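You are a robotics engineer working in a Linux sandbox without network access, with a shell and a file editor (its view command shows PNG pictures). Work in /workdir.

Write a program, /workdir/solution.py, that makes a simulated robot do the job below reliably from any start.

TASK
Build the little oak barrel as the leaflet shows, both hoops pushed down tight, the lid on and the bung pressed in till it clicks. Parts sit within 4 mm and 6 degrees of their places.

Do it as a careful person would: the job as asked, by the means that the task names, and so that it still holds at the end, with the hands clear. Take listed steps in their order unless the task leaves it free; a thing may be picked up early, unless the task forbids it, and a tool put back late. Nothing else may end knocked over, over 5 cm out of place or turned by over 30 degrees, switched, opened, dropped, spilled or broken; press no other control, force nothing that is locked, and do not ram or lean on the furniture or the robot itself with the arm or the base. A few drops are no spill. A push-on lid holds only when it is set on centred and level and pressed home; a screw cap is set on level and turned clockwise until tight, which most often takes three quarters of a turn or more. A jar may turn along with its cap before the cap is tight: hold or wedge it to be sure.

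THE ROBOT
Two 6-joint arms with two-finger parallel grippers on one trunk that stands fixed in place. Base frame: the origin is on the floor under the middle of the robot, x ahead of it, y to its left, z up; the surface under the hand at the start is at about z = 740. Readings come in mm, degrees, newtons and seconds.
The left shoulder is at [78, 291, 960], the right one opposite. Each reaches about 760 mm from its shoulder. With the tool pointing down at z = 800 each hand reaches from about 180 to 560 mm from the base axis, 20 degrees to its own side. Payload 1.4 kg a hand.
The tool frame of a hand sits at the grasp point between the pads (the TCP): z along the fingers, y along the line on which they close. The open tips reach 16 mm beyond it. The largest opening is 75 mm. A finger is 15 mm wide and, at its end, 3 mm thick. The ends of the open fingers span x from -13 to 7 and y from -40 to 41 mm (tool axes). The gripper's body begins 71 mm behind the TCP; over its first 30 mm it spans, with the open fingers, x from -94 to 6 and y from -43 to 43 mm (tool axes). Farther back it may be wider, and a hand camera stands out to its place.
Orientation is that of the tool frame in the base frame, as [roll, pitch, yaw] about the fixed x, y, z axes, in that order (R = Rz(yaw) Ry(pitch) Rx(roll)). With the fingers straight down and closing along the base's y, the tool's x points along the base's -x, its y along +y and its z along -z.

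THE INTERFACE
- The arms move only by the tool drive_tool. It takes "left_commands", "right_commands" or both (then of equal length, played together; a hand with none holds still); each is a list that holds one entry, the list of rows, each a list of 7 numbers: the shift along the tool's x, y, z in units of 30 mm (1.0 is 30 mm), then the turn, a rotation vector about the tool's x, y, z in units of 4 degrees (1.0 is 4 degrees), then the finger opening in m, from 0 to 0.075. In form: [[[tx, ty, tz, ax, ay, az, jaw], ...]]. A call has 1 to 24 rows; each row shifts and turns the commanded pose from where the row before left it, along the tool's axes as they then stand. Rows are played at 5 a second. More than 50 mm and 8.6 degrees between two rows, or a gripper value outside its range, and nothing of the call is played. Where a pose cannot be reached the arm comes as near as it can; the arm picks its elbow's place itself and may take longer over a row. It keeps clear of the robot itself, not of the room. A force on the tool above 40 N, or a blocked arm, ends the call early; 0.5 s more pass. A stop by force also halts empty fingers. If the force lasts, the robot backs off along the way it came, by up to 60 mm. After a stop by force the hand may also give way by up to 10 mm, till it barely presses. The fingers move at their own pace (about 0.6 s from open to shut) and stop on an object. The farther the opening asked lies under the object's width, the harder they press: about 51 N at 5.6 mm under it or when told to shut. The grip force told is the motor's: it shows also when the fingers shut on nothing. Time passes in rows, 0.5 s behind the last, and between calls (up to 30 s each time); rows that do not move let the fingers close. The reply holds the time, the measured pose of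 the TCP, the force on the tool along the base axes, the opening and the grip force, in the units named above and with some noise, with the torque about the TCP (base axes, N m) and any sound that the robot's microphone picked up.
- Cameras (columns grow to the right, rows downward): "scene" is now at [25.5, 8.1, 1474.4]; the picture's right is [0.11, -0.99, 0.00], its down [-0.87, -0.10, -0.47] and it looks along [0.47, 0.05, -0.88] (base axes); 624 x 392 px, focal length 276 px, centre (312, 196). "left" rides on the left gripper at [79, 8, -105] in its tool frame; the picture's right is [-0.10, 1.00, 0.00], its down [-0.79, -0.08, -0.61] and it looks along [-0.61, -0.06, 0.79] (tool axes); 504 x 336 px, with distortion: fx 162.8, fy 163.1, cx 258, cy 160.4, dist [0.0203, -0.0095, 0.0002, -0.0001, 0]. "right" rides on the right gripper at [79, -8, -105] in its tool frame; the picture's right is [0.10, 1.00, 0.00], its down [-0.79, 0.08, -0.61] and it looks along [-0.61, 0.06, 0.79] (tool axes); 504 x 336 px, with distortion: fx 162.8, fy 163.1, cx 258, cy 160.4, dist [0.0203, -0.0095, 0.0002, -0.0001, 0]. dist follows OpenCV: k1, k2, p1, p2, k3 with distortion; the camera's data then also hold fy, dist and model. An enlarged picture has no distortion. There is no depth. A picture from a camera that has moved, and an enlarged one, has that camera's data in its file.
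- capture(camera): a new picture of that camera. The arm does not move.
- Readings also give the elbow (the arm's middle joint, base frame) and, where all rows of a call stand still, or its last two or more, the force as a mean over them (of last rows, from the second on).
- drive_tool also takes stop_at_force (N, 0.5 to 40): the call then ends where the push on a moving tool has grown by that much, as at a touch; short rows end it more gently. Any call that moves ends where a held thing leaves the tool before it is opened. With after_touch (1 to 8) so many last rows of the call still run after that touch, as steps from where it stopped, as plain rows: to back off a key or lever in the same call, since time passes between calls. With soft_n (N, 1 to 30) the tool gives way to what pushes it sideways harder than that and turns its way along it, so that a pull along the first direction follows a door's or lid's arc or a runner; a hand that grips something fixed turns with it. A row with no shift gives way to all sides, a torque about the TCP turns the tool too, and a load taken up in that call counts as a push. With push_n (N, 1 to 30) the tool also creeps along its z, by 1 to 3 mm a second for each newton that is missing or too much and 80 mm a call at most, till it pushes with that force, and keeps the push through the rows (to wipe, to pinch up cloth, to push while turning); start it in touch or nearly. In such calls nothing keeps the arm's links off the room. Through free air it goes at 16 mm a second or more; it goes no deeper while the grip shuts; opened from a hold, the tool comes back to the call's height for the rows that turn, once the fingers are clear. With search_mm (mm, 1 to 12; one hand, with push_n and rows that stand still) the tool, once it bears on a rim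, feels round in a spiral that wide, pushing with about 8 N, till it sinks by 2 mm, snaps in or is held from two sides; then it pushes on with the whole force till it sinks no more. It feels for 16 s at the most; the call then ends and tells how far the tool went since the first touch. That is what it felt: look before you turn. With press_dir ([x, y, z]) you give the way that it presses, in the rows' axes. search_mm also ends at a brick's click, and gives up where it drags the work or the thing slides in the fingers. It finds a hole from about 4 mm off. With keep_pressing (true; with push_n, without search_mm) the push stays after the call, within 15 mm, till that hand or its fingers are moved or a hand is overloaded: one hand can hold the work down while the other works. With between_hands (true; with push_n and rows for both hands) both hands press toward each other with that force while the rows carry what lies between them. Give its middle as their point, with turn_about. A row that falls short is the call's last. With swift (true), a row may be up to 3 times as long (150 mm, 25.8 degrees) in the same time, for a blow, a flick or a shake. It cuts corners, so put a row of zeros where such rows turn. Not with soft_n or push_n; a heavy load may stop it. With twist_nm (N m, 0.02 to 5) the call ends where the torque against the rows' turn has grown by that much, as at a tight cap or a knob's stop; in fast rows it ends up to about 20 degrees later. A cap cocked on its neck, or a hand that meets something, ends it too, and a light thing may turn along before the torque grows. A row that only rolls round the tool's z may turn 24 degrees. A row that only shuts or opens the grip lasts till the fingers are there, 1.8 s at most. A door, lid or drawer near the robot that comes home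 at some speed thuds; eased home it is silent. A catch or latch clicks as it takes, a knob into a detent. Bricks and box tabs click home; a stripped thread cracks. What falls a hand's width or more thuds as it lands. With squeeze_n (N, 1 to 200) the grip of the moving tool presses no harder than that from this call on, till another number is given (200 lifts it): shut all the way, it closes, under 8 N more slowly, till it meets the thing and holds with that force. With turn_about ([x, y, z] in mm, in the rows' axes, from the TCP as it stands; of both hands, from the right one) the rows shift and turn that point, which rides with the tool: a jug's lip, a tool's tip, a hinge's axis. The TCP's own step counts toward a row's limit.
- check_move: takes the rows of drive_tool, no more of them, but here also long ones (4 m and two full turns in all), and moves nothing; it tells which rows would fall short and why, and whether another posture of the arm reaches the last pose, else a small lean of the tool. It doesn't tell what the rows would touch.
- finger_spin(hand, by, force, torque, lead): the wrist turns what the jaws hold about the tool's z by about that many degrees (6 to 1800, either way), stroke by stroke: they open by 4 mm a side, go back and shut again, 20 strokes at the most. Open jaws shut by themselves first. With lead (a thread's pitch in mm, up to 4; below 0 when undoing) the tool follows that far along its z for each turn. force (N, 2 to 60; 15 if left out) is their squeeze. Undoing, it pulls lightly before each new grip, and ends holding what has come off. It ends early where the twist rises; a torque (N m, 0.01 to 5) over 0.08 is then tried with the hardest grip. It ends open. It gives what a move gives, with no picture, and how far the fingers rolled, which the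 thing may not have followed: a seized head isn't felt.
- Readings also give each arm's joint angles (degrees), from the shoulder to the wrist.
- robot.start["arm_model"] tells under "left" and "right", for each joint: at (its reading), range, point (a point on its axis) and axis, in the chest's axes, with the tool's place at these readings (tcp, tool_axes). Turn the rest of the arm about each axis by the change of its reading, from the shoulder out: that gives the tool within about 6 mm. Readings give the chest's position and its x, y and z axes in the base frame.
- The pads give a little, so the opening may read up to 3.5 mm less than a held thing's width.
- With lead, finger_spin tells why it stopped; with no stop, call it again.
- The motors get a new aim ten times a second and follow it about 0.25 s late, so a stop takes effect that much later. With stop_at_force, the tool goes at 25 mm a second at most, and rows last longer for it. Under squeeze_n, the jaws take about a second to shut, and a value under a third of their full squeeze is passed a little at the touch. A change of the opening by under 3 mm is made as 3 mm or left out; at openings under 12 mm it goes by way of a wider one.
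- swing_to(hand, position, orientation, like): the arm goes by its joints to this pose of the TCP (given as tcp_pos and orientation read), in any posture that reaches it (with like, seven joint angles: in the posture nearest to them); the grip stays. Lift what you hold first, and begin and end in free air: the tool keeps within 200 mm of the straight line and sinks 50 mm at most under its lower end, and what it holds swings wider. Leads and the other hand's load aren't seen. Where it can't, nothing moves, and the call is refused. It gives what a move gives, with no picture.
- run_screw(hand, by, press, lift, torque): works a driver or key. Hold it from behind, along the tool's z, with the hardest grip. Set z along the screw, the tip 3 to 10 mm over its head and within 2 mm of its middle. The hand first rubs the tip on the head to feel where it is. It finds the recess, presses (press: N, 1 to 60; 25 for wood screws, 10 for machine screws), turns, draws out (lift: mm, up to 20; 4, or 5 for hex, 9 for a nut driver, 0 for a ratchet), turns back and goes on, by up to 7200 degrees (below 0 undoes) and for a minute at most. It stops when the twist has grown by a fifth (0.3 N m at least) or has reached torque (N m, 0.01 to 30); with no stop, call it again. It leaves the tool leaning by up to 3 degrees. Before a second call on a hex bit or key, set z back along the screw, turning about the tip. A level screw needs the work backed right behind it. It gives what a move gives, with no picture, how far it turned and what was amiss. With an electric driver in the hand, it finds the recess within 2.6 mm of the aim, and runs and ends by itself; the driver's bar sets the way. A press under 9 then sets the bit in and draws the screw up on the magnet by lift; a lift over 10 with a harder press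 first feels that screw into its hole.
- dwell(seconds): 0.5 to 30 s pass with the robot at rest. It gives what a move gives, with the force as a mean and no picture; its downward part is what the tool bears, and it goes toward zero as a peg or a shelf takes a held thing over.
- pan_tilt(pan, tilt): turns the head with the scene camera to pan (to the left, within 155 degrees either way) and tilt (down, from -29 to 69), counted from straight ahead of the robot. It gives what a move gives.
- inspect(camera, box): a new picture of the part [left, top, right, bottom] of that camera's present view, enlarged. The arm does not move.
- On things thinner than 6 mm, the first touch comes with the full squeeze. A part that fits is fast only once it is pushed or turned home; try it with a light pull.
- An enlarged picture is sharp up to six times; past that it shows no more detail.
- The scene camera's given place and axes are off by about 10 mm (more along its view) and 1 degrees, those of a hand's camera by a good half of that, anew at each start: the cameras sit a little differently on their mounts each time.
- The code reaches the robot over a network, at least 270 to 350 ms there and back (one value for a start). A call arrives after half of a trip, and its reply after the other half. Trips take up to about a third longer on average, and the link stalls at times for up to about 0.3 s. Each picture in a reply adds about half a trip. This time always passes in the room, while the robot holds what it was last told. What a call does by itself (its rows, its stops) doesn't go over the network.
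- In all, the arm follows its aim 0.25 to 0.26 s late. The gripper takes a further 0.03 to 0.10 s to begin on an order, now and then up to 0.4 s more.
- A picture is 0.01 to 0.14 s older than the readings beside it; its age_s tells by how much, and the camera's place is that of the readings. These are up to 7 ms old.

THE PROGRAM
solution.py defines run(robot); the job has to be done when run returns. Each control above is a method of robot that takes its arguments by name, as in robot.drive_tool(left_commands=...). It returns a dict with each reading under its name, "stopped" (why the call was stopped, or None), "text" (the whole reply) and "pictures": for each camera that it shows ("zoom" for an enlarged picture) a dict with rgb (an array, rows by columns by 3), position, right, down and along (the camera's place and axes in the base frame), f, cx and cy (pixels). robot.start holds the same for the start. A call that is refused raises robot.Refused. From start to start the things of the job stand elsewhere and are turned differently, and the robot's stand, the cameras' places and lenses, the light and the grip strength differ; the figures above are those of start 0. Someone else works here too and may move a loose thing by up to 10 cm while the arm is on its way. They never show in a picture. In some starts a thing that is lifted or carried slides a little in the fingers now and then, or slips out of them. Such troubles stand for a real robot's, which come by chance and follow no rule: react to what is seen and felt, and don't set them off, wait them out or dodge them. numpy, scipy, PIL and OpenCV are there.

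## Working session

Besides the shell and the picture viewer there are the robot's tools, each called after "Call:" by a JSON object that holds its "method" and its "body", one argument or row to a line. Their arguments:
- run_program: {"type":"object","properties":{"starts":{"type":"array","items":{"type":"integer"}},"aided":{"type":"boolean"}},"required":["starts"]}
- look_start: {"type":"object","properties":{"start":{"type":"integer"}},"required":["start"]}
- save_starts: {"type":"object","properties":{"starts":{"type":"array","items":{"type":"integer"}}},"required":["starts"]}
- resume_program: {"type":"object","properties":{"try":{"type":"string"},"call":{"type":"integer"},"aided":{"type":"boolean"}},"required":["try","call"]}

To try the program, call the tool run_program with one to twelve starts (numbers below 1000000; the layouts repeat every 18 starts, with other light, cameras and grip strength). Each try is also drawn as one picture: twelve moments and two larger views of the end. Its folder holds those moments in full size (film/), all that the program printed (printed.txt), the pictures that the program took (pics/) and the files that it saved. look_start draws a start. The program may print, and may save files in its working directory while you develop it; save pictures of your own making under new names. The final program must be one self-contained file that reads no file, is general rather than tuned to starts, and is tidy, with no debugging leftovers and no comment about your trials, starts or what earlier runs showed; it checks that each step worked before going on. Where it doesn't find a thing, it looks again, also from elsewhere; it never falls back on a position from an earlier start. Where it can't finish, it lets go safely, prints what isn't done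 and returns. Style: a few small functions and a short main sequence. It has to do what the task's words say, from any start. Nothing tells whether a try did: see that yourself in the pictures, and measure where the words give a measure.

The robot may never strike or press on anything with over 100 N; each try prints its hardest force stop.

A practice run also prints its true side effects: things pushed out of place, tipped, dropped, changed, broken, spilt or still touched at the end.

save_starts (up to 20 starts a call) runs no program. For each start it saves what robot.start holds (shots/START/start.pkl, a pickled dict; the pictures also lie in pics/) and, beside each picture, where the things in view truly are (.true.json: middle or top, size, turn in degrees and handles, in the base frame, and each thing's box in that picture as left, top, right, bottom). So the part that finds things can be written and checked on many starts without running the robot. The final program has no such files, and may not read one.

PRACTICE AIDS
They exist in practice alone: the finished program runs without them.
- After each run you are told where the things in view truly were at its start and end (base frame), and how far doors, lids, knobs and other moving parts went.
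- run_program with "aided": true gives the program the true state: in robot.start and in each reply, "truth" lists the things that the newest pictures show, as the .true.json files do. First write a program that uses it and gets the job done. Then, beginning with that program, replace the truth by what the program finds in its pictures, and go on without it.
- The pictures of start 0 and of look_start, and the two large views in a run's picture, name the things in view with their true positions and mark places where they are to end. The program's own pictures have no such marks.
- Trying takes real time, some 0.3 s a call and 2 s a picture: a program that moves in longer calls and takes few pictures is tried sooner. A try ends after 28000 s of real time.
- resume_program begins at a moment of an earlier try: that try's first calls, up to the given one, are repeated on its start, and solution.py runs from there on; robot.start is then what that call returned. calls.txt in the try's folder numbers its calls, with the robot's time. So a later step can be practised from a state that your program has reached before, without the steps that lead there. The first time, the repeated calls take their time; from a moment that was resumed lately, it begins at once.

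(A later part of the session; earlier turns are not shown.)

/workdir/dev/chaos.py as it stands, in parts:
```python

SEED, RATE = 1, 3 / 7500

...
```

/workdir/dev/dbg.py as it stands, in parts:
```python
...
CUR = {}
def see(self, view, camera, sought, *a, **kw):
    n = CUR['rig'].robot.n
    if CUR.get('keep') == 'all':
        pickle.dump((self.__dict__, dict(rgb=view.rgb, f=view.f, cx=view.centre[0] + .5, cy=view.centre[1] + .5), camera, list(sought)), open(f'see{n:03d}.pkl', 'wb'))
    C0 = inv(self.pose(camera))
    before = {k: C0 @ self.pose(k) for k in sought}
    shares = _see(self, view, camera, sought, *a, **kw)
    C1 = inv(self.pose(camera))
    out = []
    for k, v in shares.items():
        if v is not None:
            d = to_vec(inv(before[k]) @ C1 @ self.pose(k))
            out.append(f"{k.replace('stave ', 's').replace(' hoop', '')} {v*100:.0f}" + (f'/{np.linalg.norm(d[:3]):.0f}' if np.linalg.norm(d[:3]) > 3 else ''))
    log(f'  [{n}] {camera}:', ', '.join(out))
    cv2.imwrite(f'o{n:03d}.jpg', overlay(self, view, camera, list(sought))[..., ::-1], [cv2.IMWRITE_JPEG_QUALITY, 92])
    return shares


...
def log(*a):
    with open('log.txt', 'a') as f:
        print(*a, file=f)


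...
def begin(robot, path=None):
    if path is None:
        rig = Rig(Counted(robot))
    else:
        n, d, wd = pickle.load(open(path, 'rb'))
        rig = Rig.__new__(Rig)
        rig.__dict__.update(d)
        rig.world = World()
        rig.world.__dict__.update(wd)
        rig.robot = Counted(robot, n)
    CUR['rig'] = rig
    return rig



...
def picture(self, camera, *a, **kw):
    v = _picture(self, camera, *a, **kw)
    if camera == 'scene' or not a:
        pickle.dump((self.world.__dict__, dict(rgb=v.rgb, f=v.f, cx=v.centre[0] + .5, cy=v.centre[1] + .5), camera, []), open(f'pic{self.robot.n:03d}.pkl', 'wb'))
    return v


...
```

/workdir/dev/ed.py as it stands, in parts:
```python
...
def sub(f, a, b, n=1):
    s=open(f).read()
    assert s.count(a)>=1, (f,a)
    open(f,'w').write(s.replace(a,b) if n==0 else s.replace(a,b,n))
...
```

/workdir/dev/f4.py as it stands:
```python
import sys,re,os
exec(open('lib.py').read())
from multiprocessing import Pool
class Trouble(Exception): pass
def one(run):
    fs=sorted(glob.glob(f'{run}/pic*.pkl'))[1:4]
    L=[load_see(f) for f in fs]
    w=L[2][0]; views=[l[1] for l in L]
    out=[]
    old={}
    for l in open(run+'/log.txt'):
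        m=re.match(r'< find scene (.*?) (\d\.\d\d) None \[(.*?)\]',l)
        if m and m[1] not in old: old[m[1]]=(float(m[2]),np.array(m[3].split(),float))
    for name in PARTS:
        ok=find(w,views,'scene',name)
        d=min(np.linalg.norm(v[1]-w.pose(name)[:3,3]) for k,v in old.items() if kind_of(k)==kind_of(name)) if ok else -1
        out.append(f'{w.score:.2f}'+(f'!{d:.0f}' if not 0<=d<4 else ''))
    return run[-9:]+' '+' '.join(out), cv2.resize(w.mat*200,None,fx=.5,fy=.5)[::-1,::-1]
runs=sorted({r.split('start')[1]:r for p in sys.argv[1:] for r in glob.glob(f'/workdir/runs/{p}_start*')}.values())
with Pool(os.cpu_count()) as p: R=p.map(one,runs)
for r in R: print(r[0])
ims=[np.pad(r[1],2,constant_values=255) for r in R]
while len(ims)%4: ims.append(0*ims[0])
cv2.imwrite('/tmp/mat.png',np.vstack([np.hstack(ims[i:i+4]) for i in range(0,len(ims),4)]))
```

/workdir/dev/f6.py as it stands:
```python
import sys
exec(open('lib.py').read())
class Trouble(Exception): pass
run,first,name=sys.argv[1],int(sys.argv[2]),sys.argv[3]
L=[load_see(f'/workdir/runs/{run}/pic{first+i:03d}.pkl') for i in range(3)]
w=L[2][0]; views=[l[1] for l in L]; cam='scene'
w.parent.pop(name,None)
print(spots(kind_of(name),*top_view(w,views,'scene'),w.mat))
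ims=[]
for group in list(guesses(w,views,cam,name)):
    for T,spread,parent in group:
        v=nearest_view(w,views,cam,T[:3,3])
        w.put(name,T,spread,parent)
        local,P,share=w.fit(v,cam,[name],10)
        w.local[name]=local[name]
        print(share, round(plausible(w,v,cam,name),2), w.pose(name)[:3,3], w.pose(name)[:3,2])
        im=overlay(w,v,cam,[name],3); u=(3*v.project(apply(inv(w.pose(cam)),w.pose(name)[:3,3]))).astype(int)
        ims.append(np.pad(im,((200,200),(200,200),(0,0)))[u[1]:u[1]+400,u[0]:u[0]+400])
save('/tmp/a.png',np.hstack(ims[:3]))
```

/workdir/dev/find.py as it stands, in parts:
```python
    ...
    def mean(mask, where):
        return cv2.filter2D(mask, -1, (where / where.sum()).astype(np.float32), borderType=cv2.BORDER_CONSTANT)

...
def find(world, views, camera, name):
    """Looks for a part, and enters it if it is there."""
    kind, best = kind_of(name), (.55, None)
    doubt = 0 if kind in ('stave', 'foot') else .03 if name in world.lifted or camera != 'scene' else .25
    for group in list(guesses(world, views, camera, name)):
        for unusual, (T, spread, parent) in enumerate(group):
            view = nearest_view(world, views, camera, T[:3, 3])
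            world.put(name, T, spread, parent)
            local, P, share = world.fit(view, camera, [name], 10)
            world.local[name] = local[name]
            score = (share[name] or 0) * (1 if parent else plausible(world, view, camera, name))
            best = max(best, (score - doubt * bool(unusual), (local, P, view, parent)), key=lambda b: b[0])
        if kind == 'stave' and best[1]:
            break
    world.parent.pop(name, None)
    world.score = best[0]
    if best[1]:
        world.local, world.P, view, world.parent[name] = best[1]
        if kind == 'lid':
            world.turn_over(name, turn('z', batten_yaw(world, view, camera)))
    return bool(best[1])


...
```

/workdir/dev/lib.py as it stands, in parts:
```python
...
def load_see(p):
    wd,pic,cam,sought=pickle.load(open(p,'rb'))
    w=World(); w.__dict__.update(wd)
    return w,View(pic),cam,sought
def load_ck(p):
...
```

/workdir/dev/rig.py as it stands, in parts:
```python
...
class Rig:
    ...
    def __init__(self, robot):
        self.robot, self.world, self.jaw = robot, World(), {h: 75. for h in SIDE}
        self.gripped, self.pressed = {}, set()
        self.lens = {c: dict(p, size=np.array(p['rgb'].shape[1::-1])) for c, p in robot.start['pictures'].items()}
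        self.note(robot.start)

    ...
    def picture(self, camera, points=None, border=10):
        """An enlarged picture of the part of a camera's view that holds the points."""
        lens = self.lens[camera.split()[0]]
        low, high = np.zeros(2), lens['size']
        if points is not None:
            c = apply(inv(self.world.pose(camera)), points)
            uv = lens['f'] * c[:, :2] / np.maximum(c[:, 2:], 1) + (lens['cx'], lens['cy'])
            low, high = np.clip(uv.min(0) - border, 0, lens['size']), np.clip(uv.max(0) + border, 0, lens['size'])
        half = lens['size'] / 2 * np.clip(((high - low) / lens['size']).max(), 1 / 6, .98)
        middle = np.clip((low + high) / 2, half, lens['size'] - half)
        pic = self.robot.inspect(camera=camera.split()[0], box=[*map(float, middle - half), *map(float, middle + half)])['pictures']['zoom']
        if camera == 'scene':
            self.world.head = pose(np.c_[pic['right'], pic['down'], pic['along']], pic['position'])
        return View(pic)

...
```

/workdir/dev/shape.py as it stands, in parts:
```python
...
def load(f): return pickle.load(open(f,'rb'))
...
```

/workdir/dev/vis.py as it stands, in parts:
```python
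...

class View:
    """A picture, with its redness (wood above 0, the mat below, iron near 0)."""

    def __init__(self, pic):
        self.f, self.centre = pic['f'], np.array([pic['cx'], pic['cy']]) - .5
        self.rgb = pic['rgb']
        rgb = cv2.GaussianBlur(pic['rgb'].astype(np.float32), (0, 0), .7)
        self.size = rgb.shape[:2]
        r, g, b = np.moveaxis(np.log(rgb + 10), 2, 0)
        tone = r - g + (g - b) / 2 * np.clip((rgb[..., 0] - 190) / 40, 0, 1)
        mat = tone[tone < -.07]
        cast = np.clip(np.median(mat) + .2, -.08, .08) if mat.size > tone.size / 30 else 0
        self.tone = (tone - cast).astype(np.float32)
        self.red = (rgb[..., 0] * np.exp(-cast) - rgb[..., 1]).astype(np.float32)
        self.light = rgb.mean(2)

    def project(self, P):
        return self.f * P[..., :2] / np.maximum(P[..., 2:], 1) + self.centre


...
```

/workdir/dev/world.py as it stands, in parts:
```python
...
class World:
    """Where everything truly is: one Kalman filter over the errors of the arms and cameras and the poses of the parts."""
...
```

```bash
cd /workdir/dev; cat > wb.py <<'PY'
import glob,pickle,numpy as np,cv2
np.set_printoptions(precision=2,suppress=True,linewidth=170)
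rows={c:[] for c in ('scene','left','right')}
for d in sorted(glob.glob('/workdir/shots/*/start.pkl')):
    s=pickle.load(open(d,'rb'))
    for c,p in s['pictures'].items():
        rgb=cv2.GaussianBlur(p['rgb'].astype(np.float32),(0,0),1.5)
        r,g,b=np.moveaxis(np.log(rgb+10),2,0)
        green=2*g-r-b
        m=(green>.25)&(r-g<.15)&(r-g>-.45)&(rgb.mean(2)>35)
        wood=(r-g>.2)&(g-b>.25)&(rgb[...,0]>90)
        rows[c].append((int(d.split('/')[3]),m.mean(),np.median((r-g)[m]),np.median((g-b)[m]),np.median(rgb[...,1][m]),np.median((r-g)[wood]),np.median((g-b)[wood]),np.median(rgb[...,0][wood]),(rgb[...,0][wood]>250).mean()))
for c,R in rows.items():
    R=np.array(R); print(c,len(R),'cols: frac, mat r-g, g-b, G, wood r-g, g-b, R, clipped')
    print(np.percentile(R[:,1:],[0,5,50,95,100],axis=0)); print('std',R[:,1:].std(0))
    print('warm',R[np.argsort(-R[:,2])[:5]][:,[0,2]].tolist().__repr__()[:400]); print('cold',R[np.argsort(R[:,2])[:3],0],'dark',R[np.argsort(R[:,4])[:3],0],'bright',R[np.argsort(-R[:,4])[:3],0])
PY
python3 wb.py
```

```text
scene 78 cols: frac, mat r-g, g-b, G, wood r-g, g-b, R, clipped
[[  0.1   -0.29   0.13  73.01   0.23   0.39 110.68   0.  ]
 [  0.11  -0.24   0.18  83.34   0.27   0.42 118.74   0.  ]
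 [  0.15  -0.19   0.23  96.9    0.31   0.46 139.14   0.  ]
 [  0.2   -0.14   0.27 118.38   0.36   0.5  164.64   0.  ]
 [  0.25  -0.05   0.29 130.32   0.41   0.51 184.6    0.  ]]
std [ 0.03  0.03  0.03 11.23  0.03  0.03 14.96  0.  ]
warm [[24.0, -0.05122804641723633], [9.0, -0.12800264358520508], [1056.0, -0.13111209869384766], [1039.0, -0.14154291152954102], [1046.0, -0.14440202713012695]]
cold [1029. 1016.    8.] dark [1051. 1024. 1047.] bright [1012. 1011. 1005.]
left 78 cols: frac, mat r-g, g-b, G, wood r-g, g-b, R, clipped
[[  0.19  -0.26   0.17  76.57   0.25   0.42 107.55   0.  ]
 [  0.23  -0.23   0.18  84.05   0.28   0.43 119.78   0.  ]
 [  0.38  -0.19   0.23 102.89   0.31   0.48 152.58   0.  ]
 [  0.44  -0.14   0.28 130.88   0.37   0.53 183.38   0.  ]
 [  0.45  -0.05   0.31 168.     0.41   0.53 236.6    0.22]]
std [ 0.06  0.03  0.03 15.96  0.03  0.03 21.56  0.02]
warm [[1028.0, -0.04827451705932617], [1025.0, -0.1129293441772461], [1005.0, -0.12118411064147949], [1041.0, -0.13482046127319336], [1027.0, -0.13840699195861816]]
cold [1055. 1024.   13.] dark [1024. 1022. 1052.] bright [1048. 1033.    7.]
right 78 cols: frac, mat r-g, g-b, G, wood r-g, g-b, R, clipped
[[  0.23  -0.3    0.15  68.46   0.23   0.39 111.26   0.  ]
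 [  0.31  -0.25   0.17  80.01   0.27   0.43 115.01   0.  ]
 [  0.39  -0.19   0.23  96.95   0.33   0.48 137.31   0.  ]
 [  0.43  -0.15   0.27 119.61   0.37   0.53 169.93   0.  ]
 [  0.44  -0.08   0.28 125.4    0.44   0.54 186.93   0.  ]]
std [ 0.04  0.03  0.03 12.99  0.03  0.03 17.69  0.  ]
warm [[1042.0, -0.08383345603942871], [1030.0, -0.12821531295776367], [1056.0, -0.14182662963867188], [1004.0, -0.1447439193725586], [1039.0, -0.14931082725524902]]
cold [1019.   16. 1045.] dark [1042. 1040. 1050.] bright [1005. 1007.   17.]
```

```bash
cd /workdir/dev; python3 - <<'PY'
from ed import *
sub('vis.py','''class View:
    """A picture, with its redness (wood above 0, the mat below, iron near 0)."""

    def __init__(self, pic):
''','''def colour_cast(rgb):
    """How much redder than in white light the green mat looks in a picture."""
    r, g, b = np.moveaxis(np.log(cv2.GaussianBlur(rgb.astype(np.float32), (0, 0), 1.5) + 10), 2, 0)
    mat = (2 * g - r - b > .25) & (np.abs(r - g + .17) < .3) & (g > 3.8)
    return float(np.median((r - g)[mat])) + .2 if mat.any() else 0.


class View:
    """A picture, with its redness (wood above 0, the mat below, iron near 0)."""

    def __init__(self, pic, cast):
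''')
sub('vis.py','''        mat = tone[tone < -.07]
        cast = np.clip(np.median(mat) + .2, -.08, .08) if mat.size > tone.size / 30 else 0
''','''        mat = tone[tone < cast - .08]
        if mat.size > tone.size / 30:
            cast = np.clip(np.median(mat) + .2, cast - .06, cast + .06)
''')
sub('rig.py',"self.lens = {c: dict(p, size=np.array(p['rgb'].shape[1::-1])) for c, p","self.lens = {c: dict(p, size=np.array(p['rgb'].shape[1::-1]), cast=colour_cast(p['rgb'])) for c, p")
sub('rig.py',"return View(pic)","return View(pic, lens['cast'])")
sub('dbg.py',"dict(rgb=view.rgb, f=view.f,","dict(cast=CUR['rig'].lens[camera.split()[0]]['cast'], rgb=view.rgb, f=view.f,")
sub('dbg.py',"dict(rgb=v.rgb, f=v.f,","dict(cast=self.lens[camera.split()[0]]['cast'], rgb=v.rgb, f=v.f,")
sub('dbg.py',"        rig.world = World()\n","        for l in rig.lens.values():\n            l.setdefault('cast', colour_cast(l['rgb']))\n        rig.world = World()\n")
sub('lib.py',"return w,View(pic),cam,sought","return w,View(pic,pic['cast'] if 'cast' in pic else colour_cast(pic['rgb']) if cam=='scene' else 0),cam,sought")
PY
grep -n "view.rgb\|self.rgb" core.py vis.py parts.py world.py find.py plan.py rig.py job.py; python3 f6.py 034_start24 51 foot; python3 - <<'PY'
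exec(open('/workdir/dev/lib.py').read())
for n in (24,21,27):
    s=load_ck  
    d=pickle.load(open(sorted(glob.glob(f'/workdir/runs/034_start{n}/ck_0*'))[0],'rb'))[1]
    c0={c:colour_cast(l['rgb']) for c,l in d['lens'].items()}
    out={c:[] for c in c0}
    for f in sorted(glob.glob(f'/workdir/runs/034_start{n}/see*.pkl'))[::2]:
        wd,pic,cam,_=pickle.load(open(f,'rb')); out[cam.split()[0]].append(colour_cast(pic['rgb']))
    print(n,{c:(round(c0[c],3),np.percentile(v,[0,10,50,90,100])) for c,v in out.items()})
PY
```

```text
vis.py:49:        self.rgb = pic['rgb']
[(np.float64(380.0), np.float64(2.0), 0)]
{'foot': np.float64(0.7173252279635258)} 1 [376.85   1.49 739.92] [0. 0. 1.]
{'foot': np.float64(0.8389057750759878)} 1 [377.49   1.17 739.91] [0. 0. 1.]
{'foot': np.float64(0.8233532934131736)} 1 [377.63   1.36 739.93] [0. 0. 1.]
24 {'scene': (0.149, array([0.14, 0.14, 0.15, 0.15, 0.15])), 'right': (0.02, array([0.  , 0.01, 0.01, 0.03, 0.03])), 'left': (0.047, array([0.04, 0.04, 0.05, 0.05, 0.06]))}
21 {'scene': (-0.001, array([-0.01, -0.01, -0.01, -0.  , -0.  ])), 'right': (-0.028, array([-0.05, -0.04, -0.03, -0.03, -0.02])), 'left': (-0.009, array([-0.03, -0.02, -0.01,  0.  ,  0.01]))}
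27 {'scene': (-0.038, array([-0.05, -0.05, -0.05, -0.04, -0.04])), 'right': (0.036, array([0.02, 0.02, 0.03, 0.04, 0.05])), 'left': (0.015, array([0.  , 0.01, 0.02, 0.02, 0.03]))}
```

```bash
cd /workdir/dev; python3 - <<'PY'
from ed import *
sub('vis.py','''        mat = tone[tone < cast - .08]
        if mat.size > tone.size / 30:
            cast = np.clip(np.median(mat) + .2, cast - .06, cast + .06)
''','')
sub('vis.py',"        self.rgb = pic['rgb']\n","        self.rgb = pic['rgb']  # dev\n")
sub('find.py',"    world.score = best[0]\n","    world.score = best[0]  # dev\n")
sub('chaos.py',"SEED, RATE = 1, 3 / 7500","SEED, RATE = 2, 3 / 7500")
PY
sed -n 40,62p vis.py; cat > final.sh <<'SH'
#!/bin/bash
cd /workdir/dev; cat head.py core.py vis.py parts.py world.py find.py plan.py rig.py job.py main.py | grep -v '# dev$' > ../solution.py; python3 undefined.py ../solution.py; wc ../solution.py
SH
chmod +x final.sh; touch head.py; ./mk.sh chaos.py; python3 undefined.py ../solution.py; OMP_NUM_THREADS=1 python3 f4.py 034; rm -f ../runs/02[0-4]_*/see*.pkl
```

```text
    mat = (2 * g - r - b > .25) & (np.abs(r - g + .17) < .3) & (g > 3.8)
    return float(np.median((r - g)[mat])) + .2 if mat.any() else 0.


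class View:
    """A picture, with its redness (wood above 0, the mat below, iron near 0)."""

    def __init__(self, pic, cast):
        self.f, self.centre = pic['f'], np.array([pic['cx'], pic['cy']]) - .5
        self.rgb = pic['rgb']  # dev
        rgb = cv2.GaussianBlur(pic['rgb'].astype(np.float32), (0, 0), .7)
        self.size = rgb.shape[:2]
        r, g, b = np.moveaxis(np.log(rgb + 10), 2, 0)
        tone = r - g + (g - b) / 2 * np.clip((rgb[..., 0] - 190) / 40, 0, 1)
        self.tone = (tone - cast).astype(np.float32)
        self.red = (rgb[..., 0] * np.exp(-cast) - rgb[..., 1]).astype(np.float32)
        self.light = rgb.mean(2)

    def project(self, P):
        return self.f * P[..., :2] / np.maximum(P[..., 2:], 1) + self.centre


def sample(image, uv, border=cv2.BORDER_REPLICATE, kind=cv2.INTER_LINEAR):
undefined set()
unused {'run'}
4_start18 0.79 0.98 0.90 0.94!5 0.98 0.98 0.98 0.99 0.98 0.97 0.98 0.97!4 0.88
4_start19 0.86 0.94 0.87 0.90 0.99 0.98 0.98 0.99 0.98 0.87 0.98 0.89 0.84
4_start20 0.74 0.84 0.91 0.89 0.99 0.99 0.98 0.98 0.98 0.98 0.98 0.97 0.92
4_start21 0.81 0.85 0.88 0.88 0.99 0.99 0.81 0.98 0.98 0.98 0.73 0.98 0.90
4_start22 0.86 0.85 0.92 0.87 0.99 0.99 0.99 0.99 0.98 0.97 0.99 0.95 0.88
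4_start23 0.85 0.92 0.92 0.90 0.99 0.99 0.99 0.98 0.98 0.99 0.98 0.91 0.88
4_start24 0.85 0.90 0.89 0.92 0.98 0.81 0.99 0.99 0.78 0.97 0.98 0.98 0.90
4_start25 0.74 0.89 0.88 0.87 0.98 0.98 0.99 0.99 0.98 0.82 0.99 0.98 0.92
4_start26 0.80 0.85 0.88 0.88 0.99 0.96 0.98 0.98 0.98 0.98 0.97 0.97 0.87
4_start27 0.81 0.92 0.83 0.83 0.99 0.83 0.98 0.96 0.98 0.98 0.86 0.80 0.92
4_start28 0.83 0.91 0.90 0.90 0.99 0.98 0.84 0.96 0.99 0.97 0.98 0.90 0.94
4_start29 0.80 0.86 0.90 0.89 0.99 0.97 0.98 0.97 0.98 0.80 0.98 0.80 0.89
```

Call:
{"method": "run_program", "body": {
  "starts": [1028,1042,1048,1019,1029,1051,1024,1005,1012,1055,1025,1033]
}}

```text
start 1028: the program ran to its end; ended at 1344 s after 746 calls; force stops 0; side effects: none; picture: runs/038_start1028/film.png
truly, at the start (base frame, mm): barrel foot middle [478.0, -69.0, 752.0], turned -120.0 degrees; oak stave middle [376.0, -207.0, 751.0], turned -147.0 degrees; oak stave middle [374.0, -282.0, 751.0], turned -150.0 degrees; oak stave middle [354.0, -374.0, 751.0], turned 175.0 degrees; oak stave middle [350.0, -458.0, 751.0], turned 151.0 degrees; oak stave middle [332.0, 64.0, 751.0], turned -156.0 degrees; oak stave middle [303.0, 136.0, 751.0], turned -150.0 degrees; oak stave middle [329.0, 216.0, 751.0], turned 115.0 degrees; oak stave middle [336.0, 354.0, 751.0], turned -177.0 degrees; large hoop middle [507.0, 101.0, 748.0], turned 175.0 degrees; small hoop middle [579.0, 368.0, 748.0], turned 29.0 degrees; barrel lid middle [559.0, -344.0, 755.0], turned -119.0 degrees; cork bung middle [296.0, -546.0, 755.0], turned 109.0 degrees
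truly, at the end (base frame, mm): barrel foot middle [338.0, -2.0, 752.0], turned -112.0 degrees; oak stave middle [387.0, -22.0, 824.0], turned -22.0 degrees; oak stave middle [359.0, -51.0, 824.0], turned -67.0 degrees; oak stave middle [319.0, -51.0, 824.0], turned -112.0 degrees; oak stave middle [290.0, -23.0, 824.0], turned -157.0 degrees; oak stave middle [318.0, 46.0, 824.0], turned 113.0 degrees; oak stave middle [387.0, 18.0, 824.0], turned 23.0 degrees; oak stave middle [358.0, 47.0, 824.0], turned 68.0 degrees; oak stave middle [290.0, 17.0, 824.0], turned 158.0 degrees; large hoop middle [339.0, -2.0, 865.0], turned -162.0 degrees; small hoop middle [339.0, -2.0, 890.0], turned -25.0 degrees; barrel lid middle [339.0, -2.0, 912.0], turned -112.0 degrees; cork bung middle [339.0, -2.0, 917.0], turned -21.0 degrees
Trying again: CHAOS the held thing left the tool
Trying again: CHAOS the held thing left the tool
Trying again: something is in the way of the left hand
Trying again: something is in the way of the left hand
Trying again: something is in the way of the left hand
Trying again: CHAOS the held thing left the tool
Trying again: CHAOS the held thing left the tool
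Trying again: CHAOS the held thing left the tool
Trying again: the bung is not where it was
Trying again: CHAOS the held thing left the tool
Trying again: the bung is not where it was
Trying again: the bung has not clicked
Trying again: the bung has not clicked
The barrel is built.

start 1042: the program ran to its end; ended at 529 s after 293 calls; force stops 0; side effects: none; picture: runs/038_start1042/film.png
truly, at the start (base frame, mm): barrel foot middle [456.0, -64.0, 752.0], turned -99.0 degrees; oak stave middle [275.0, 69.0, 751.0], turned -118.0 degrees; oak stave middle [281.0, -121.0, 751.0], turned -174.0 degrees; oak stave middle [252.0, -234.0, 751.0], turned -172.0 degrees; oak stave middle [263.0, -309.0, 751.0], turned 155.0 degrees; oak stave middle [257.0, 191.0, 751.0], turned -159.0 degrees; oak stave middle [266.0, 302.0, 751.0], turned -151.0 degrees; oak stave middle [275.0, 373.0, 751.0], turned 122.0 degrees; oak stave middle [335.0, 510.0, 751.0], turned 160.0 degrees; large hoop middle [460.0, 216.0, 748.0], turned 161.0 degrees; small hoop middle [541.0, 484.0, 748.0], turned 24.0 degrees; barrel lid middle [454.0, -238.0, 755.0], turned 68.0 degrees; cork bung middle [296.0, -391.0, 755.0], turned -96.0 degrees; barrel leaflet middle [664.0, 4.0, 873.0], turned -93.0 degrees
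truly, at the end (base frame, mm): barrel foot middle [331.0, 2.0, 752.0], turned -112.0 degrees; oak stave middle [351.0, 53.0, 824.0], turned 68.0 degrees; oak stave middle [377.0, -229.0, 751.0], turned 34.0 degrees; oak stave middle [252.0, -234.0, 751.0], turned -172.0 degrees; oak stave middle [263.0, -309.0, 751.0], turned 155.0 degrees; oak stave middle [382.0, -19.0, 824.0], turned -22.0 degrees; oak stave middle [382.0, 24.0, 824.0], turned 23.0 degrees; oak stave middle [275.0, 373.0, 751.0], turned 122.0 degrees; oak stave middle [335.0, 510.0, 751.0], turned 160.0 degrees; large hoop middle [460.0, 216.0, 748.0], turned 161.0 degrees; small hoop middle [541.0, 484.0, 748.0], turned 24.0 degrees; barrel lid middle [456.0, -238.0, 755.0], turned 70.0 degrees; cork bung middle [296.0, -391.0, 755.0], turned -96.0 degrees; folded teal t-shirt middle [353.0, -681.0, 771.0], turned -89.0 degrees; folded teal t-shirt middle [344.0, -678.0, 750.0], turned -91.0 degrees
Trying again: CHAOS the held thing left the tool
Trying again: the stave is not where it was
Trying again: CHAOS the held thing left the tool
Trying again: something is in the way of the right hand
Trying again: something is in the way of the right hand
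Trying again: something is in the way of the right hand
Trying again: something is in the way of the right hand
Trying again: something is in the way of the right hand
Not done: staves, large hoop, small hoop, lid, bung

start 1048: the program ran to its end; ended at 986 s after 560 calls; force stops 0; side effects: none; picture: runs/038_start1048/film.png
truly, at the start (base frame, mm): barrel foot middle [315.0, -60.0, 752.0], turned 85.0 degrees; oak stave middle [338.0, -186.0, 751.0], turned -159.0 degrees; oak stave middle [300.0, -300.0, 751.0], turned -148.0 degrees; oak stave middle [310.0, -375.0, 751.0], turned -177.0 degrees; oak stave middle [384.0, -485.0, 751.0], turned 165.0 degrees; oak stave middle [309.0, 51.0, 751.0], turned -148.0 degrees; oak stave middle [362.0, 138.0, 751.0], turned -148.0 degrees; oak stave middle [338.0, 224.0, 751.0], turned 126.0 degrees; oak stave middle [327.0, 335.0, 751.0], turned 147.0 degrees; large hoop middle [534.0, 145.0, 748.0], turned -170.0 degrees; small hoop middle [541.0, 346.0, 748.0], turned 26.0 degrees; barrel lid middle [538.0, -135.0, 755.0], turned -42.0 degrees; cork bung middle [617.0, -365.0, 755.0], turned -24.0 degrees
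truly, at the end (base frame, mm): barrel foot middle [334.0, 8.0, 752.0], turned 68.0 degrees; oak stave middle [383.0, -11.0, 824.0], turned -22.0 degrees; oak stave middle [355.0, -40.0, 824.0], turned -67.0 degrees; oak stave middle [315.0, -40.0, 824.0], turned -112.0 degrees; oak stave middle [286.0, -12.0, 824.0], turned -157.0 degrees; oak stave middle [285.0, 28.0, 824.0], turned 158.0 degrees; oak stave middle [383.0, 29.0, 824.0], turned 23.0 degrees; oak stave middle [354.0, 57.0, 824.0], turned 68.0 degrees; oak stave middle [314.0, 57.0, 824.0], turned 113.0 degrees; large hoop middle [334.0, 9.0, 866.0], turned -144.0 degrees; small hoop middle [335.0, 9.0, 890.0], turned -72.0 degrees; barrel lid middle [334.0, 10.0, 912.0], turned -23.0 degrees; cork bung middle [334.0, 10.0, 917.0], turned 8.0 degrees
Trying again: CHAOS the held thing left the tool
Trying again: CHAOS the held thing left the tool
Trying again: CHAOS the held thing left the tool
The barrel is built.

start 1019: the program ran to its end; ended at 1130 s after 612 calls; force stops 0; side effects: none; picture: runs/038_start1019/film.png
truly, at the start (base frame, mm): barrel foot middle [291.0, 53.0, 752.0], turned -92.0 degrees; oak stave middle [246.0, -75.0, 751.0], turned -144.0 degrees; oak stave middle [318.0, -183.0, 751.0], turned -148.0 degrees; oak stave middle [295.0, -274.0, 751.0], turned -179.0 degrees; oak stave middle [328.0, -393.0, 751.0], turned 136.0 degrees; oak stave middle [258.0, 158.0, 751.0], turned -151.0 degrees; oak stave middle [268.0, 227.0, 751.0], turned -148.0 degrees; oak stave middle [334.0, 317.0, 751.0], turned 120.0 degrees; oak stave middle [315.0, 400.0, 751.0], turned 166.0 degrees; large hoop middle [453.0, 175.0, 748.0], turned 99.0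 degrees; small hoop middle [537.0, 475.0, 748.0], turned -142.0 degrees; barrel lid middle [448.0, -52.0, 755.0], turned 54.0 degrees; cork bung middle [481.0, -234.0, 755.0], turned 142.0 degrees; barrel leaflet middle [645.0, 112.0, 873.0], turned -90.0 degrees
truly, at the end (base frame, mm): barrel foot middle [327.0, 0.0, 752.0], turned -113.0 degrees; oak stave middle [346.0, -49.0, 824.0], turned -68.0 degrees; oak stave middle [375.0, -20.0, 824.0], turned -23.0 degrees; oak stave middle [306.0, -48.0, 824.0], turned -113.0 degrees; oak stave middle [278.0, -20.0, 824.0], turned -158.0 degrees; oak stave middle [375.0, 20.0, 824.0], turned 22.0 degrees; oak stave middle [347.0, 49.0, 824.0], turned 67.0 degrees; oak stave middle [307.0, 49.0, 824.0], turned 112.0 degrees; oak stave middle [278.0, 21.0, 824.0], turned 157.0 degrees; large hoop middle [327.0, 0.0, 865.0], turned -168.0 degrees; small hoop middle [327.0, 0.0, 890.0], turned 147.0 degrees; barrel lid middle [327.0, 1.0, 912.0], turned 112.0 degrees; cork bung middle [327.0, 1.0, 917.0], turned 161.0 degrees; barrel leaflet middle [646.0, 112.0, 873.0], turned -90.0 degrees; folded teal t-shirt middle [353.0, -731.0, 771.0], turned -89.0 degrees; folded teal t-shirt middle [344.0, -728.0, 750.0], turned -91.0 degrees
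Trying again: stopped in row 6 (right hand): the held thing left the tool; the commanded pose is now the measured one
Trying again: CHAOS the held thing left the tool
Trying again: the stave does not stand in the groove
Trying again: CHAOS the held thing left the tool
Trying again: CHAOS the held thing left the tool
The barrel is built.

start 1029: the program ran to its end; ended at 871 s after 502 calls; force stops 0; side effects: none; picture: runs/038_start1029/film.png
truly, at the start (base frame, mm): barrel foot middle [320.0, 93.0, 752.0], turned 86.0 degrees; oak stave middle [315.0, -59.0, 751.0], turned -147.0 degrees; oak stave middle [273.0, -153.0, 751.0], turned -151.0 degrees; oak stave middle [279.0, -234.0, 751.0], turned -170.0 degrees; oak stave middle [400.0, -355.0, 751.0], turned 152.0 degrees; oak stave middle [248.0, 211.0, 751.0], turned -144.0 degrees; oak stave middle [259.0, 297.0, 751.0], turned -141.0 degrees; oak stave middle [272.0, 377.0, 751.0], turned 122.0 degrees; oak stave middle [310.0, 480.0, 751.0], turned 147.0 degrees; large hoop middle [494.0, 151.0, 748.0], turned -172.0 degrees; small hoop middle [480.0, 362.0, 748.0], turned 10.0 degrees; barrel lid middle [516.0, -87.0, 755.0], turned 89.0 degrees; cork bung middle [426.0, -123.0, 755.0], turned 174.0 degrees; barrel leaflet middle [696.0, 106.0, 873.0], turned -94.0 degrees
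truly, at the end (base frame, mm): barrel foot middle [328.0, -2.0, 752.0], turned 68.0 degrees; oak stave middle [349.0, -50.0, 824.0], turned -67.0 degrees; oak stave middle [377.0, -21.0, 824.0], turned -22.0 degrees; oak stave middle [308.0, -51.0, 824.0], turned -112.0 degrees; oak stave middle [280.0, -22.0, 824.0], turned -157.0 degrees; oak stave middle [377.0, 19.0, 824.0], turned 23.0 degrees; oak stave middle [348.0, 47.0, 824.0], turned 68.0 degrees; oak stave middle [308.0, 47.0, 824.0], turned 113.0 degrees; oak stave middle [279.0, 18.0, 824.0], turned 158.0 degrees; large hoop middle [328.0, -2.0, 865.0], turned -77.0 degrees; small hoop middle [328.0, -2.0, 890.0], turned -88.0 degrees; barrel lid middle [329.0, -2.0, 912.0], turned 112.0 degrees; cork bung middle [329.0, -2.0, 917.0], turned -93.0 degrees; folded teal t-shirt middle [353.0, -681.0, 771.0], turned -89.0 degrees; folded teal t-shirt middle [345.0, -677.0, 750.0], turned -91.0 degrees
Trying again: CHAOS the held thing left the tool
The barrel is built.

start 1051: the program ran to its end; ended at 899 s after 493 calls; force stops 0; side effects: ab stave7 is still touched; picture: runs/038_start1051/film.png
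truly, at the start (base frame, mm): barrel foot middle [460.0, 101.0, 752.0], turned 88.0 degrees; oak stave middle [297.0, -58.0, 751.0], turned -147.0 degrees; oak stave middle [281.0, -140.0, 751.0], turned -155.0 degrees; oak stave middle [282.0, -227.0, 751.0], turned -172.0 degrees; oak stave middle [255.0, -346.0, 751.0], turned 151.0 degrees; oak stave middle [286.0, 171.0, 751.0], turned -144.0 degrees; oak stave middle [302.0, 275.0, 751.0], turned -144.0 degrees; oak stave middle [286.0, 358.0, 751.0], turned 121.0 degrees; oak stave middle [274.0, 498.0, 751.0], turned 138.0 degrees; large hoop middle [503.0, 280.0, 748.0], turned 150.0 degrees; small hoop middle [456.0, 530.0, 748.0], turned -68.0 degrees; barrel lid middle [473.0, -51.0, 755.0], turned 114.0 degrees; cork bung middle [313.0, 66.0, 755.0], turned 28.0 degrees; barrel leaflet middle [709.0, 109.0, 873.0], turned -90.0 degrees
truly, at the end (base frame, mm): barrel foot middle [321.0, -3.0, 752.0], turned 112.0 degrees; oak stave middle [341.0, -55.0, 824.0], turned -68.0 degrees; oak stave middle [372.0, -26.0, 824.0], turned -23.0 degrees; oak stave middle [298.0, -55.0, 824.0], turned -113.0 degrees; oak stave middle [269.0, -24.0, 824.0], turned -159.0 degrees; oak stave middle [373.0, 17.0, 824.0], turned 22.0 degrees; oak stave middle [343.0, 48.0, 824.0], turned 67.0 degrees; oak stave middle [300.0, 49.0, 824.0], turned 112.0 degrees; oak stave middle [216.0, 59.0, 792.0], turned 155.0 degrees; large hoop middle [503.0, 280.0, 748.0], turned 150.0 degrees; small hoop middle [456.0, 530.0, 748.0], turned -68.0 degrees; barrel lid middle [473.0, -51.0, 755.0], turned 114.0 degrees; cork bung middle [411.0, 193.0, 755.0], turned 27.0 degrees; folded teal t-shirt middle [353.0, -681.0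, 771.0], turned -89.0 degrees; folded teal t-shirt middle [344.0, -678.0, 750.0], turned -91.0 degrees
Trying again: stopped in row 6 (right hand): the held thing left the tool; the commanded pose is now the measured one
Trying again: stopped in row 4 (right hand): the held thing left the tool; the commanded pose is now the measured one
Trying again: CHAOS the held thing left the tool
Trying again: stopped in row 6 (right hand): the held thing left the tool; the commanded pose is now the measured one
Trying again: a stave is missing
Trying again: the stave is not where it was
Trying again: a stave is missing
Trying again: a stave is missing
Trying again: the stave is not where it was
Not done: staves, large hoop, small hoop, lid, bung

start 1024: the program ran to its end; ended at 222 s after 120 calls; force stops 0; side effects: none; picture: runs/038_start1024/film.png
truly, at the start (base frame, mm): barrel foot middle [456.0, -64.0, 752.0], turned -99.0 degrees; oak stave middle [275.0, 69.0, 751.0], turned -118.0 degrees; oak stave middle [281.0, -121.0, 751.0], turned -174.0 degrees; oak stave middle [252.0, -234.0, 751.0], turned -172.0 degrees; oak stave middle [263.0, -309.0, 751.0], turned 155.0 degrees; oak stave middle [257.0, 191.0, 751.0], turned -159.0 degrees; oak stave middle [266.0, 302.0, 751.0], turned -151.0 degrees; oak stave middle [275.0, 373.0, 751.0], turned 122.0 degrees; oak stave middle [335.0, 510.0, 751.0], turned 160.0 degrees; large hoop middle [460.0, 216.0, 748.0], turned 161.0 degrees; small hoop middle [541.0, 484.0, 748.0], turned 24.0 degrees; barrel lid middle [454.0, -238.0, 755.0], turned 68.0 degrees; cork bung middle [296.0, -391.0, 755.0], turned -96.0 degrees; barrel leaflet middle [664.0, 4.0, 873.0], turned -93.0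 degrees
truly, at the end (base frame, mm): barrel foot middle [456.0, -64.0, 752.0], turned -99.0 degrees; oak stave middle [275.0, 69.0, 751.0], turned -118.0 degrees; oak stave middle [295.0, -143.0, 751.0], turned -90.0 degrees; oak stave middle [252.0, -234.0, 751.0], turned -172.0 degrees; oak stave middle [263.0, -309.0, 751.0], turned 155.0 degrees; oak stave middle [257.0, 191.0, 751.0], turned -159.0 degrees; oak stave middle [266.0, 302.0, 751.0], turned -151.0 degrees; oak stave middle [275.0, 373.0, 751.0], turned 122.0 degrees; oak stave middle [335.0, 510.0, 751.0], turned 160.0 degrees; large hoop middle [460.0, 216.0, 748.0], turned 161.0 degrees; small hoop middle [541.0, 484.0, 748.0], turned 24.0 degrees; barrel lid middle [454.0, -238.0, 755.0], turned 68.0 degrees; cork bung middle [296.0, -391.0, 755.0], turned -96.0 degrees; folded teal t-shirt middle [353.0, -681.0, 771.0], turned -89.0 degrees; folded teal t-shirt middle [344.0, -678.0, 750.0], turned -91.0 degrees
Trying again: something is in the way of the left hand
Trying again: something is in the way of the left hand
Trying again: something is in the way of the left hand
Trying again: something is in the way of the left hand
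Trying again: something is in the way of the left hand
Trying again: something is in the way of the left hand
Not done: foot, staves, large hoop, small hoop, lid, bung

start 1005: the program ran to its end; ended at 1390 s after 755 calls; force stops 0; side effects: none; picture: runs/038_start1005/film.png
truly, at the start (base frame, mm): barrel foot middle [273.0, -37.0, 752.0], turned -7.0 degrees; oak stave middle [304.0, -159.0, 751.0], turned -163.0 degrees; oak stave middle [273.0, -242.0, 751.0], turned -151.0 degrees; oak stave middle [248.0, -328.0, 751.0], turned -167.0 degrees; oak stave middle [275.0, -406.0, 751.0], turned 152.0 degrees; oak stave middle [270.0, 93.0, 751.0], turned -154.0 degrees; oak stave middle [317.0, 193.0, 751.0], turned -154.0 degrees; oak stave middle [244.0, 277.0, 751.0], turned 118.0 degrees; oak stave middle [271.0, 354.0, 751.0], turned 166.0 degrees; large hoop middle [462.0, 59.0, 748.0], turned 163.0 degrees; small hoop middle [459.0, 360.0, 748.0], turned -85.0 degrees; barrel lid middle [474.0, -214.0, 755.0], turned -110.0 degrees; cork bung middle [414.0, -536.0, 755.0], turned 64.0 degrees; barrel leaflet middle [666.0, -55.0, 873.0], turned -90.0 degrees
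truly, at the end (base frame, mm): barrel foot middle [326.0, -9.0, 752.0], turned -22.0 degrees; oak stave middle [375.0, -28.0, 824.0], turned -22.0 degrees; oak stave middle [347.0, -57.0, 824.0], turned -67.0 degrees; oak stave middle [307.0, -58.0, 824.0], turned -112.0 degrees; oak stave middle [278.0, -29.0, 824.0], turned -157.0 degrees; oak stave middle [375.0, 12.0, 824.0], turned 23.0 degrees; oak stave middle [277.0, 11.0, 824.0], turned 158.0 degrees; oak stave middle [346.0, 40.0, 824.0], turned 68.0 degrees; oak stave middle [306.0, 40.0, 824.0], turned 113.0 degrees; large hoop middle [326.0, -9.0, 865.0], turned -175.0 degrees; small hoop middle [326.0, -9.0, 890.0], turned 177.0 degrees; barrel lid middle [327.0, -8.0, 912.0], turned -68.0 degrees; cork bung middle [327.0, -8.0, 917.0], turned -96.0 degrees
Trying again: CHAOS the held thing left the tool
Trying again: no proper grip on the stave
Trying again: something is in the way of the left hand
Trying again: the stave is not where it was
Trying again: no proper grip on the stave
Trying again: the stave is not where it was
Trying again: no proper grip on the stave
Trying again: the stave is not where it was
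Trying again: CHAOS the held thing left the tool
The barrel is built.

start 1012: the program ran to its end; ended at 947 s after 543 calls; force stops 0; side effects: none; picture: runs/038_start1012/film.png
truly, at the start (base frame, mm): barrel foot middle [315.0, -60.0, 752.0], turned 85.0 degrees; oak stave middle [338.0, -186.0, 751.0], turned -159.0 degrees; oak stave middle [300.0, -300.0, 751.0], turned -148.0 degrees; oak stave middle [310.0, -375.0, 751.0], turned -177.0 degrees; oak stave middle [384.0, -485.0, 751.0], turned 165.0 degrees; oak stave middle [309.0, 51.0, 751.0], turned -148.0 degrees; oak stave middle [362.0, 138.0, 751.0], turned -148.0 degrees; oak stave middle [338.0, 224.0, 751.0], turned 126.0 degrees; oak stave middle [327.0, 335.0, 751.0], turned 147.0 degrees; large hoop middle [534.0, 145.0, 748.0], turned -170.0 degrees; small hoop middle [541.0, 346.0, 748.0], turned 26.0 degrees; barrel lid middle [538.0, -135.0, 755.0], turned -42.0 degrees; cork bung middle [617.0, -365.0, 755.0], turned -24.0 degrees
truly, at the end (base frame, mm): barrel foot middle [335.0, 3.0, 752.0], turned 68.0 degrees; oak stave middle [384.0, -17.0, 824.0], turned -22.0 degrees; oak stave middle [355.0, -46.0, 824.0], turned -67.0 degrees; oak stave middle [315.0, -46.0, 824.0], turned -112.0 degrees; oak stave middle [286.0, -18.0, 824.0], turned -157.0 degrees; oak stave middle [286.0, 23.0, 824.0], turned 158.0 degrees; oak stave middle [383.0, 23.0, 824.0], turned 23.0 degrees; oak stave middle [355.0, 52.0, 824.0], turned 68.0 degrees; oak stave middle [314.0, 51.0, 824.0], turned 113.0 degrees; large hoop middle [335.0, 3.0, 865.0], turned -162.0 degrees; small hoop middle [335.0, 3.0, 890.0], turned -72.0 degrees; barrel lid middle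 [336.0, 3.0, 912.0], turned -22.0 degrees; cork bung middle [336.0, 3.0, 917.0], turned -8.0 degrees
Trying again: the stave is not where it was
Trying again: CHAOS the held thing left the tool
The barrel is built.

start 1055: the program ran to its end; ended at 762 s after 443 calls; force stops 0; side effects: none; picture: runs/038_start1055/film.png
truly, at the start (base frame, mm): barrel foot middle [291.0, 53.0, 752.0], turned -92.0 degrees; oak stave middle [246.0, -75.0, 751.0], turned -144.0 degrees; oak stave middle [318.0, -183.0, 751.0], turned -148.0 degrees; oak stave middle [295.0, -274.0, 751.0], turned -179.0 degrees; oak stave middle [328.0, -393.0, 751.0], turned 136.0 degrees; oak stave middle [258.0, 158.0, 751.0], turned -151.0 degrees; oak stave middle [268.0, 227.0, 751.0], turned -148.0 degrees; oak stave middle [334.0, 317.0, 751.0], turned 120.0 degrees; oak stave middle [315.0, 400.0, 751.0], turned 166.0 degrees; large hoop middle [453.0, 175.0, 748.0], turned 99.0 degrees; small hoop middle [537.0, 475.0, 748.0], turned -142.0 degrees; barrel lid middle [448.0, -52.0, 755.0], turned 54.0 degrees; cork bung middle [481.0, -234.0, 755.0], turned 142.0 degrees; barrel leaflet middle [645.0, 112.0, 873.0], turned -90.0 degrees
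truly, at the end (base frame, mm): barrel foot middle [321.0, 5.0, 752.0], turned -113.0 degrees; oak stave middle [222.0, 416.0, 751.0], turned -1.0 degrees; oak stave middle [342.0, -46.0, 824.0], turned -68.0 degrees; oak stave middle [299.0, -46.0, 824.0], turned -113.0 degrees; oak stave middle [328.0, -393.0, 751.0], turned 136.0 degrees; oak stave middle [374.0, 26.0, 824.0], turned 22.0 degrees; oak stave middle [372.0, -16.0, 824.0], turned -23.0 degrees; oak stave middle [344.0, 57.0, 824.0], turned 67.0 degrees; oak stave middle [301.0, 57.0, 824.0], turned 112.0 degrees; large hoop middle [453.0, 175.0, 748.0], turned 99.0 degrees; small hoop middle [537.0, 475.0, 748.0], turned -142.0 degrees; barrel lid middle [538.0, -310.0, 755.0], turned 54.0 degrees; cork bung middle [481.0, -234.0, 755.0], turned 142.0 degrees; barrel leaflet middle [645.0, 112.0, 873.0], turned -90.0 degrees; folded teal t-shirt middle [353.0, -731.0, 771.0], turned -89.0 degrees; folded teal t-shirt middle [344.0, -728.0, 750.0], turned -91.0 degrees
Trying again: CHAOS the held thing left the tool
Trying again: CHAOS the held thing left the tool
Trying again: something is in the way of the right hand
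Trying again: something is in the way of the left hand
Trying again: something is in the way of the left hand
Trying again: something is in the way of the left hand
Trying again: something is in the way of the left hand
Trying again: something is in the way of the left hand
Trying again: something is in the way of the left hand
Not done: staves, large hoop, small hoop, lid, bung

start 1025: the program ran to its end; ended at 909 s after 517 calls; force stops 0; side effects: none; picture: runs/038_start1025/film.png
truly, at the start (base frame, mm): barrel foot middle [506.0, 11.0, 752.0], turned -95.0 degrees; oak stave middle [369.0, -121.0, 751.0], turned -156.0 degrees; oak stave middle [381.0, -202.0, 751.0], turned -152.0 degrees; oak stave middle [391.0, -280.0, 751.0], turned -171.0 degrees; oak stave middle [467.0, -391.0, 751.0], turned 123.0 degrees; oak stave middle [383.0, 136.0, 751.0], turned -161.0 degrees; oak stave middle [361.0, 242.0, 751.0], turned -152.0 degrees; oak stave middle [381.0, 315.0, 751.0], turned 120.0 degrees; oak stave middle [378.0, 409.0, 751.0], turned 175.0 degrees; large hoop middle [560.0, 216.0, 748.0], turned -174.0 degrees; small hoop middle [569.0, 429.0, 748.0], turned -117.0 degrees; barrel lid middle [549.0, -152.0, 755.0], turned 66.0 degrees; cork bung middle [619.0, -322.0, 755.0], turned 6.0 degrees
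truly, at the end (base frame, mm): barrel foot middle [318.0, -8.0, 752.0], turned -113.0 degrees; oak stave middle [269.0, -28.0, 824.0], turned -157.0 degrees; oak stave middle [367.0, -28.0, 824.0], turned -23.0 degrees; oak stave middle [338.0, -57.0, 824.0], turned -68.0 degrees; oak stave middle [298.0, -57.0, 824.0], turned -113.0 degrees; oak stave middle [367.0, 12.0, 824.0], turned 22.0 degrees; oak stave middle [338.0, 41.0, 824.0], turned 67.0 degrees; oak stave middle [298.0, 41.0, 824.0], turned 112.0 degrees; oak stave middle [270.0, 12.0, 824.0], turned 158.0 degrees; large hoop middle [318.0, -8.0, 865.0], turned 134.0 degrees; small hoop middle [318.0, -8.0, 890.0], turned -154.0 degrees; barrel lid middle [319.0, -8.0, 912.0], turned 113.0 degrees; cork bung middle [349.0, 10.0, 928.0], turned 92.0 degrees
Trying again: CHAOS the held thing left the tool
Trying again: the bung is not where it was
Trying again: the bung is not where it was
Trying again: the bung is not where it was
Trying again: the bung is not where it was
Trying again: the bung is not where it was
Not done: bung

start 1033: the program ran to its end; ended at 1020 s after 577 calls; force stops 0; side effects: none; picture: runs/038_start1033/film.png
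truly, at the start (base frame, mm): barrel foot middle [460.0, 101.0, 752.0], turned 88.0 degrees; oak stave middle [297.0, -58.0, 751.0], turned -147.0 degrees; oak stave middle [281.0, -140.0, 751.0], turned -155.0 degrees; oak stave middle [282.0, -227.0, 751.0], turned -172.0 degrees; oak stave middle [255.0, -346.0, 751.0], turned 151.0 degrees; oak stave middle [286.0, 171.0, 751.0], turned -144.0 degrees; oak stave middle [302.0, 275.0, 751.0], turned -144.0 degrees; oak stave middle [286.0, 358.0, 751.0], turned 121.0 degrees; oak stave middle [274.0, 498.0, 751.0], turned 138.0 degrees; large hoop middle [503.0, 280.0, 748.0], turned 150.0 degrees; small hoop middle [456.0, 530.0, 748.0], turned -68.0 degrees; barrel lid middle [473.0, -51.0, 755.0], turned 114.0 degrees; cork bung middle [313.0, 66.0, 755.0], turned 28.0 degrees
truly, at the end (base frame, mm): barrel foot middle [312.0, 3.0, 752.0], turned 113.0 degrees; oak stave middle [333.0, -46.0, 824.0], turned -67.0 degrees; oak stave middle [361.0, -17.0, 824.0], turned -22.0 degrees; oak stave middle [293.0, -46.0, 824.0], turned -112.0 degrees; oak stave middle [264.0, -18.0, 824.0], turned -157.0 degrees; oak stave middle [361.0, 23.0, 824.0], turned 23.0 degrees; oak stave middle [332.0, 51.0, 824.0], turned 68.0 degrees; oak stave middle [292.0, 51.0, 824.0], turned 113.0 degrees; oak stave middle [264.0, 22.0, 824.0], turned 158.0 degrees; large hoop middle [312.0, 2.0, 865.0], turned 34.0 degrees; small hoop middle [312.0, 2.0, 890.0], turned -165.0 degrees; barrel lid middle [313.0, 1.0, 912.0], turned 68.0 degrees; cork bung middle [313.0, 1.0, 917.0], turned 2.0 degrees; folded teal t-shirt middle [353.0, -681.0, 771.0], turned -89.0 degrees; folded teal t-shirt middle [344.0, -678.0, 750.0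], turned -91.0 degrees
Trying again: CHAOS the held thing left the tool
Trying again: CHAOS the held thing left the tool
Trying again: CHAOS the held thing left the tool
The barrel is built.
```

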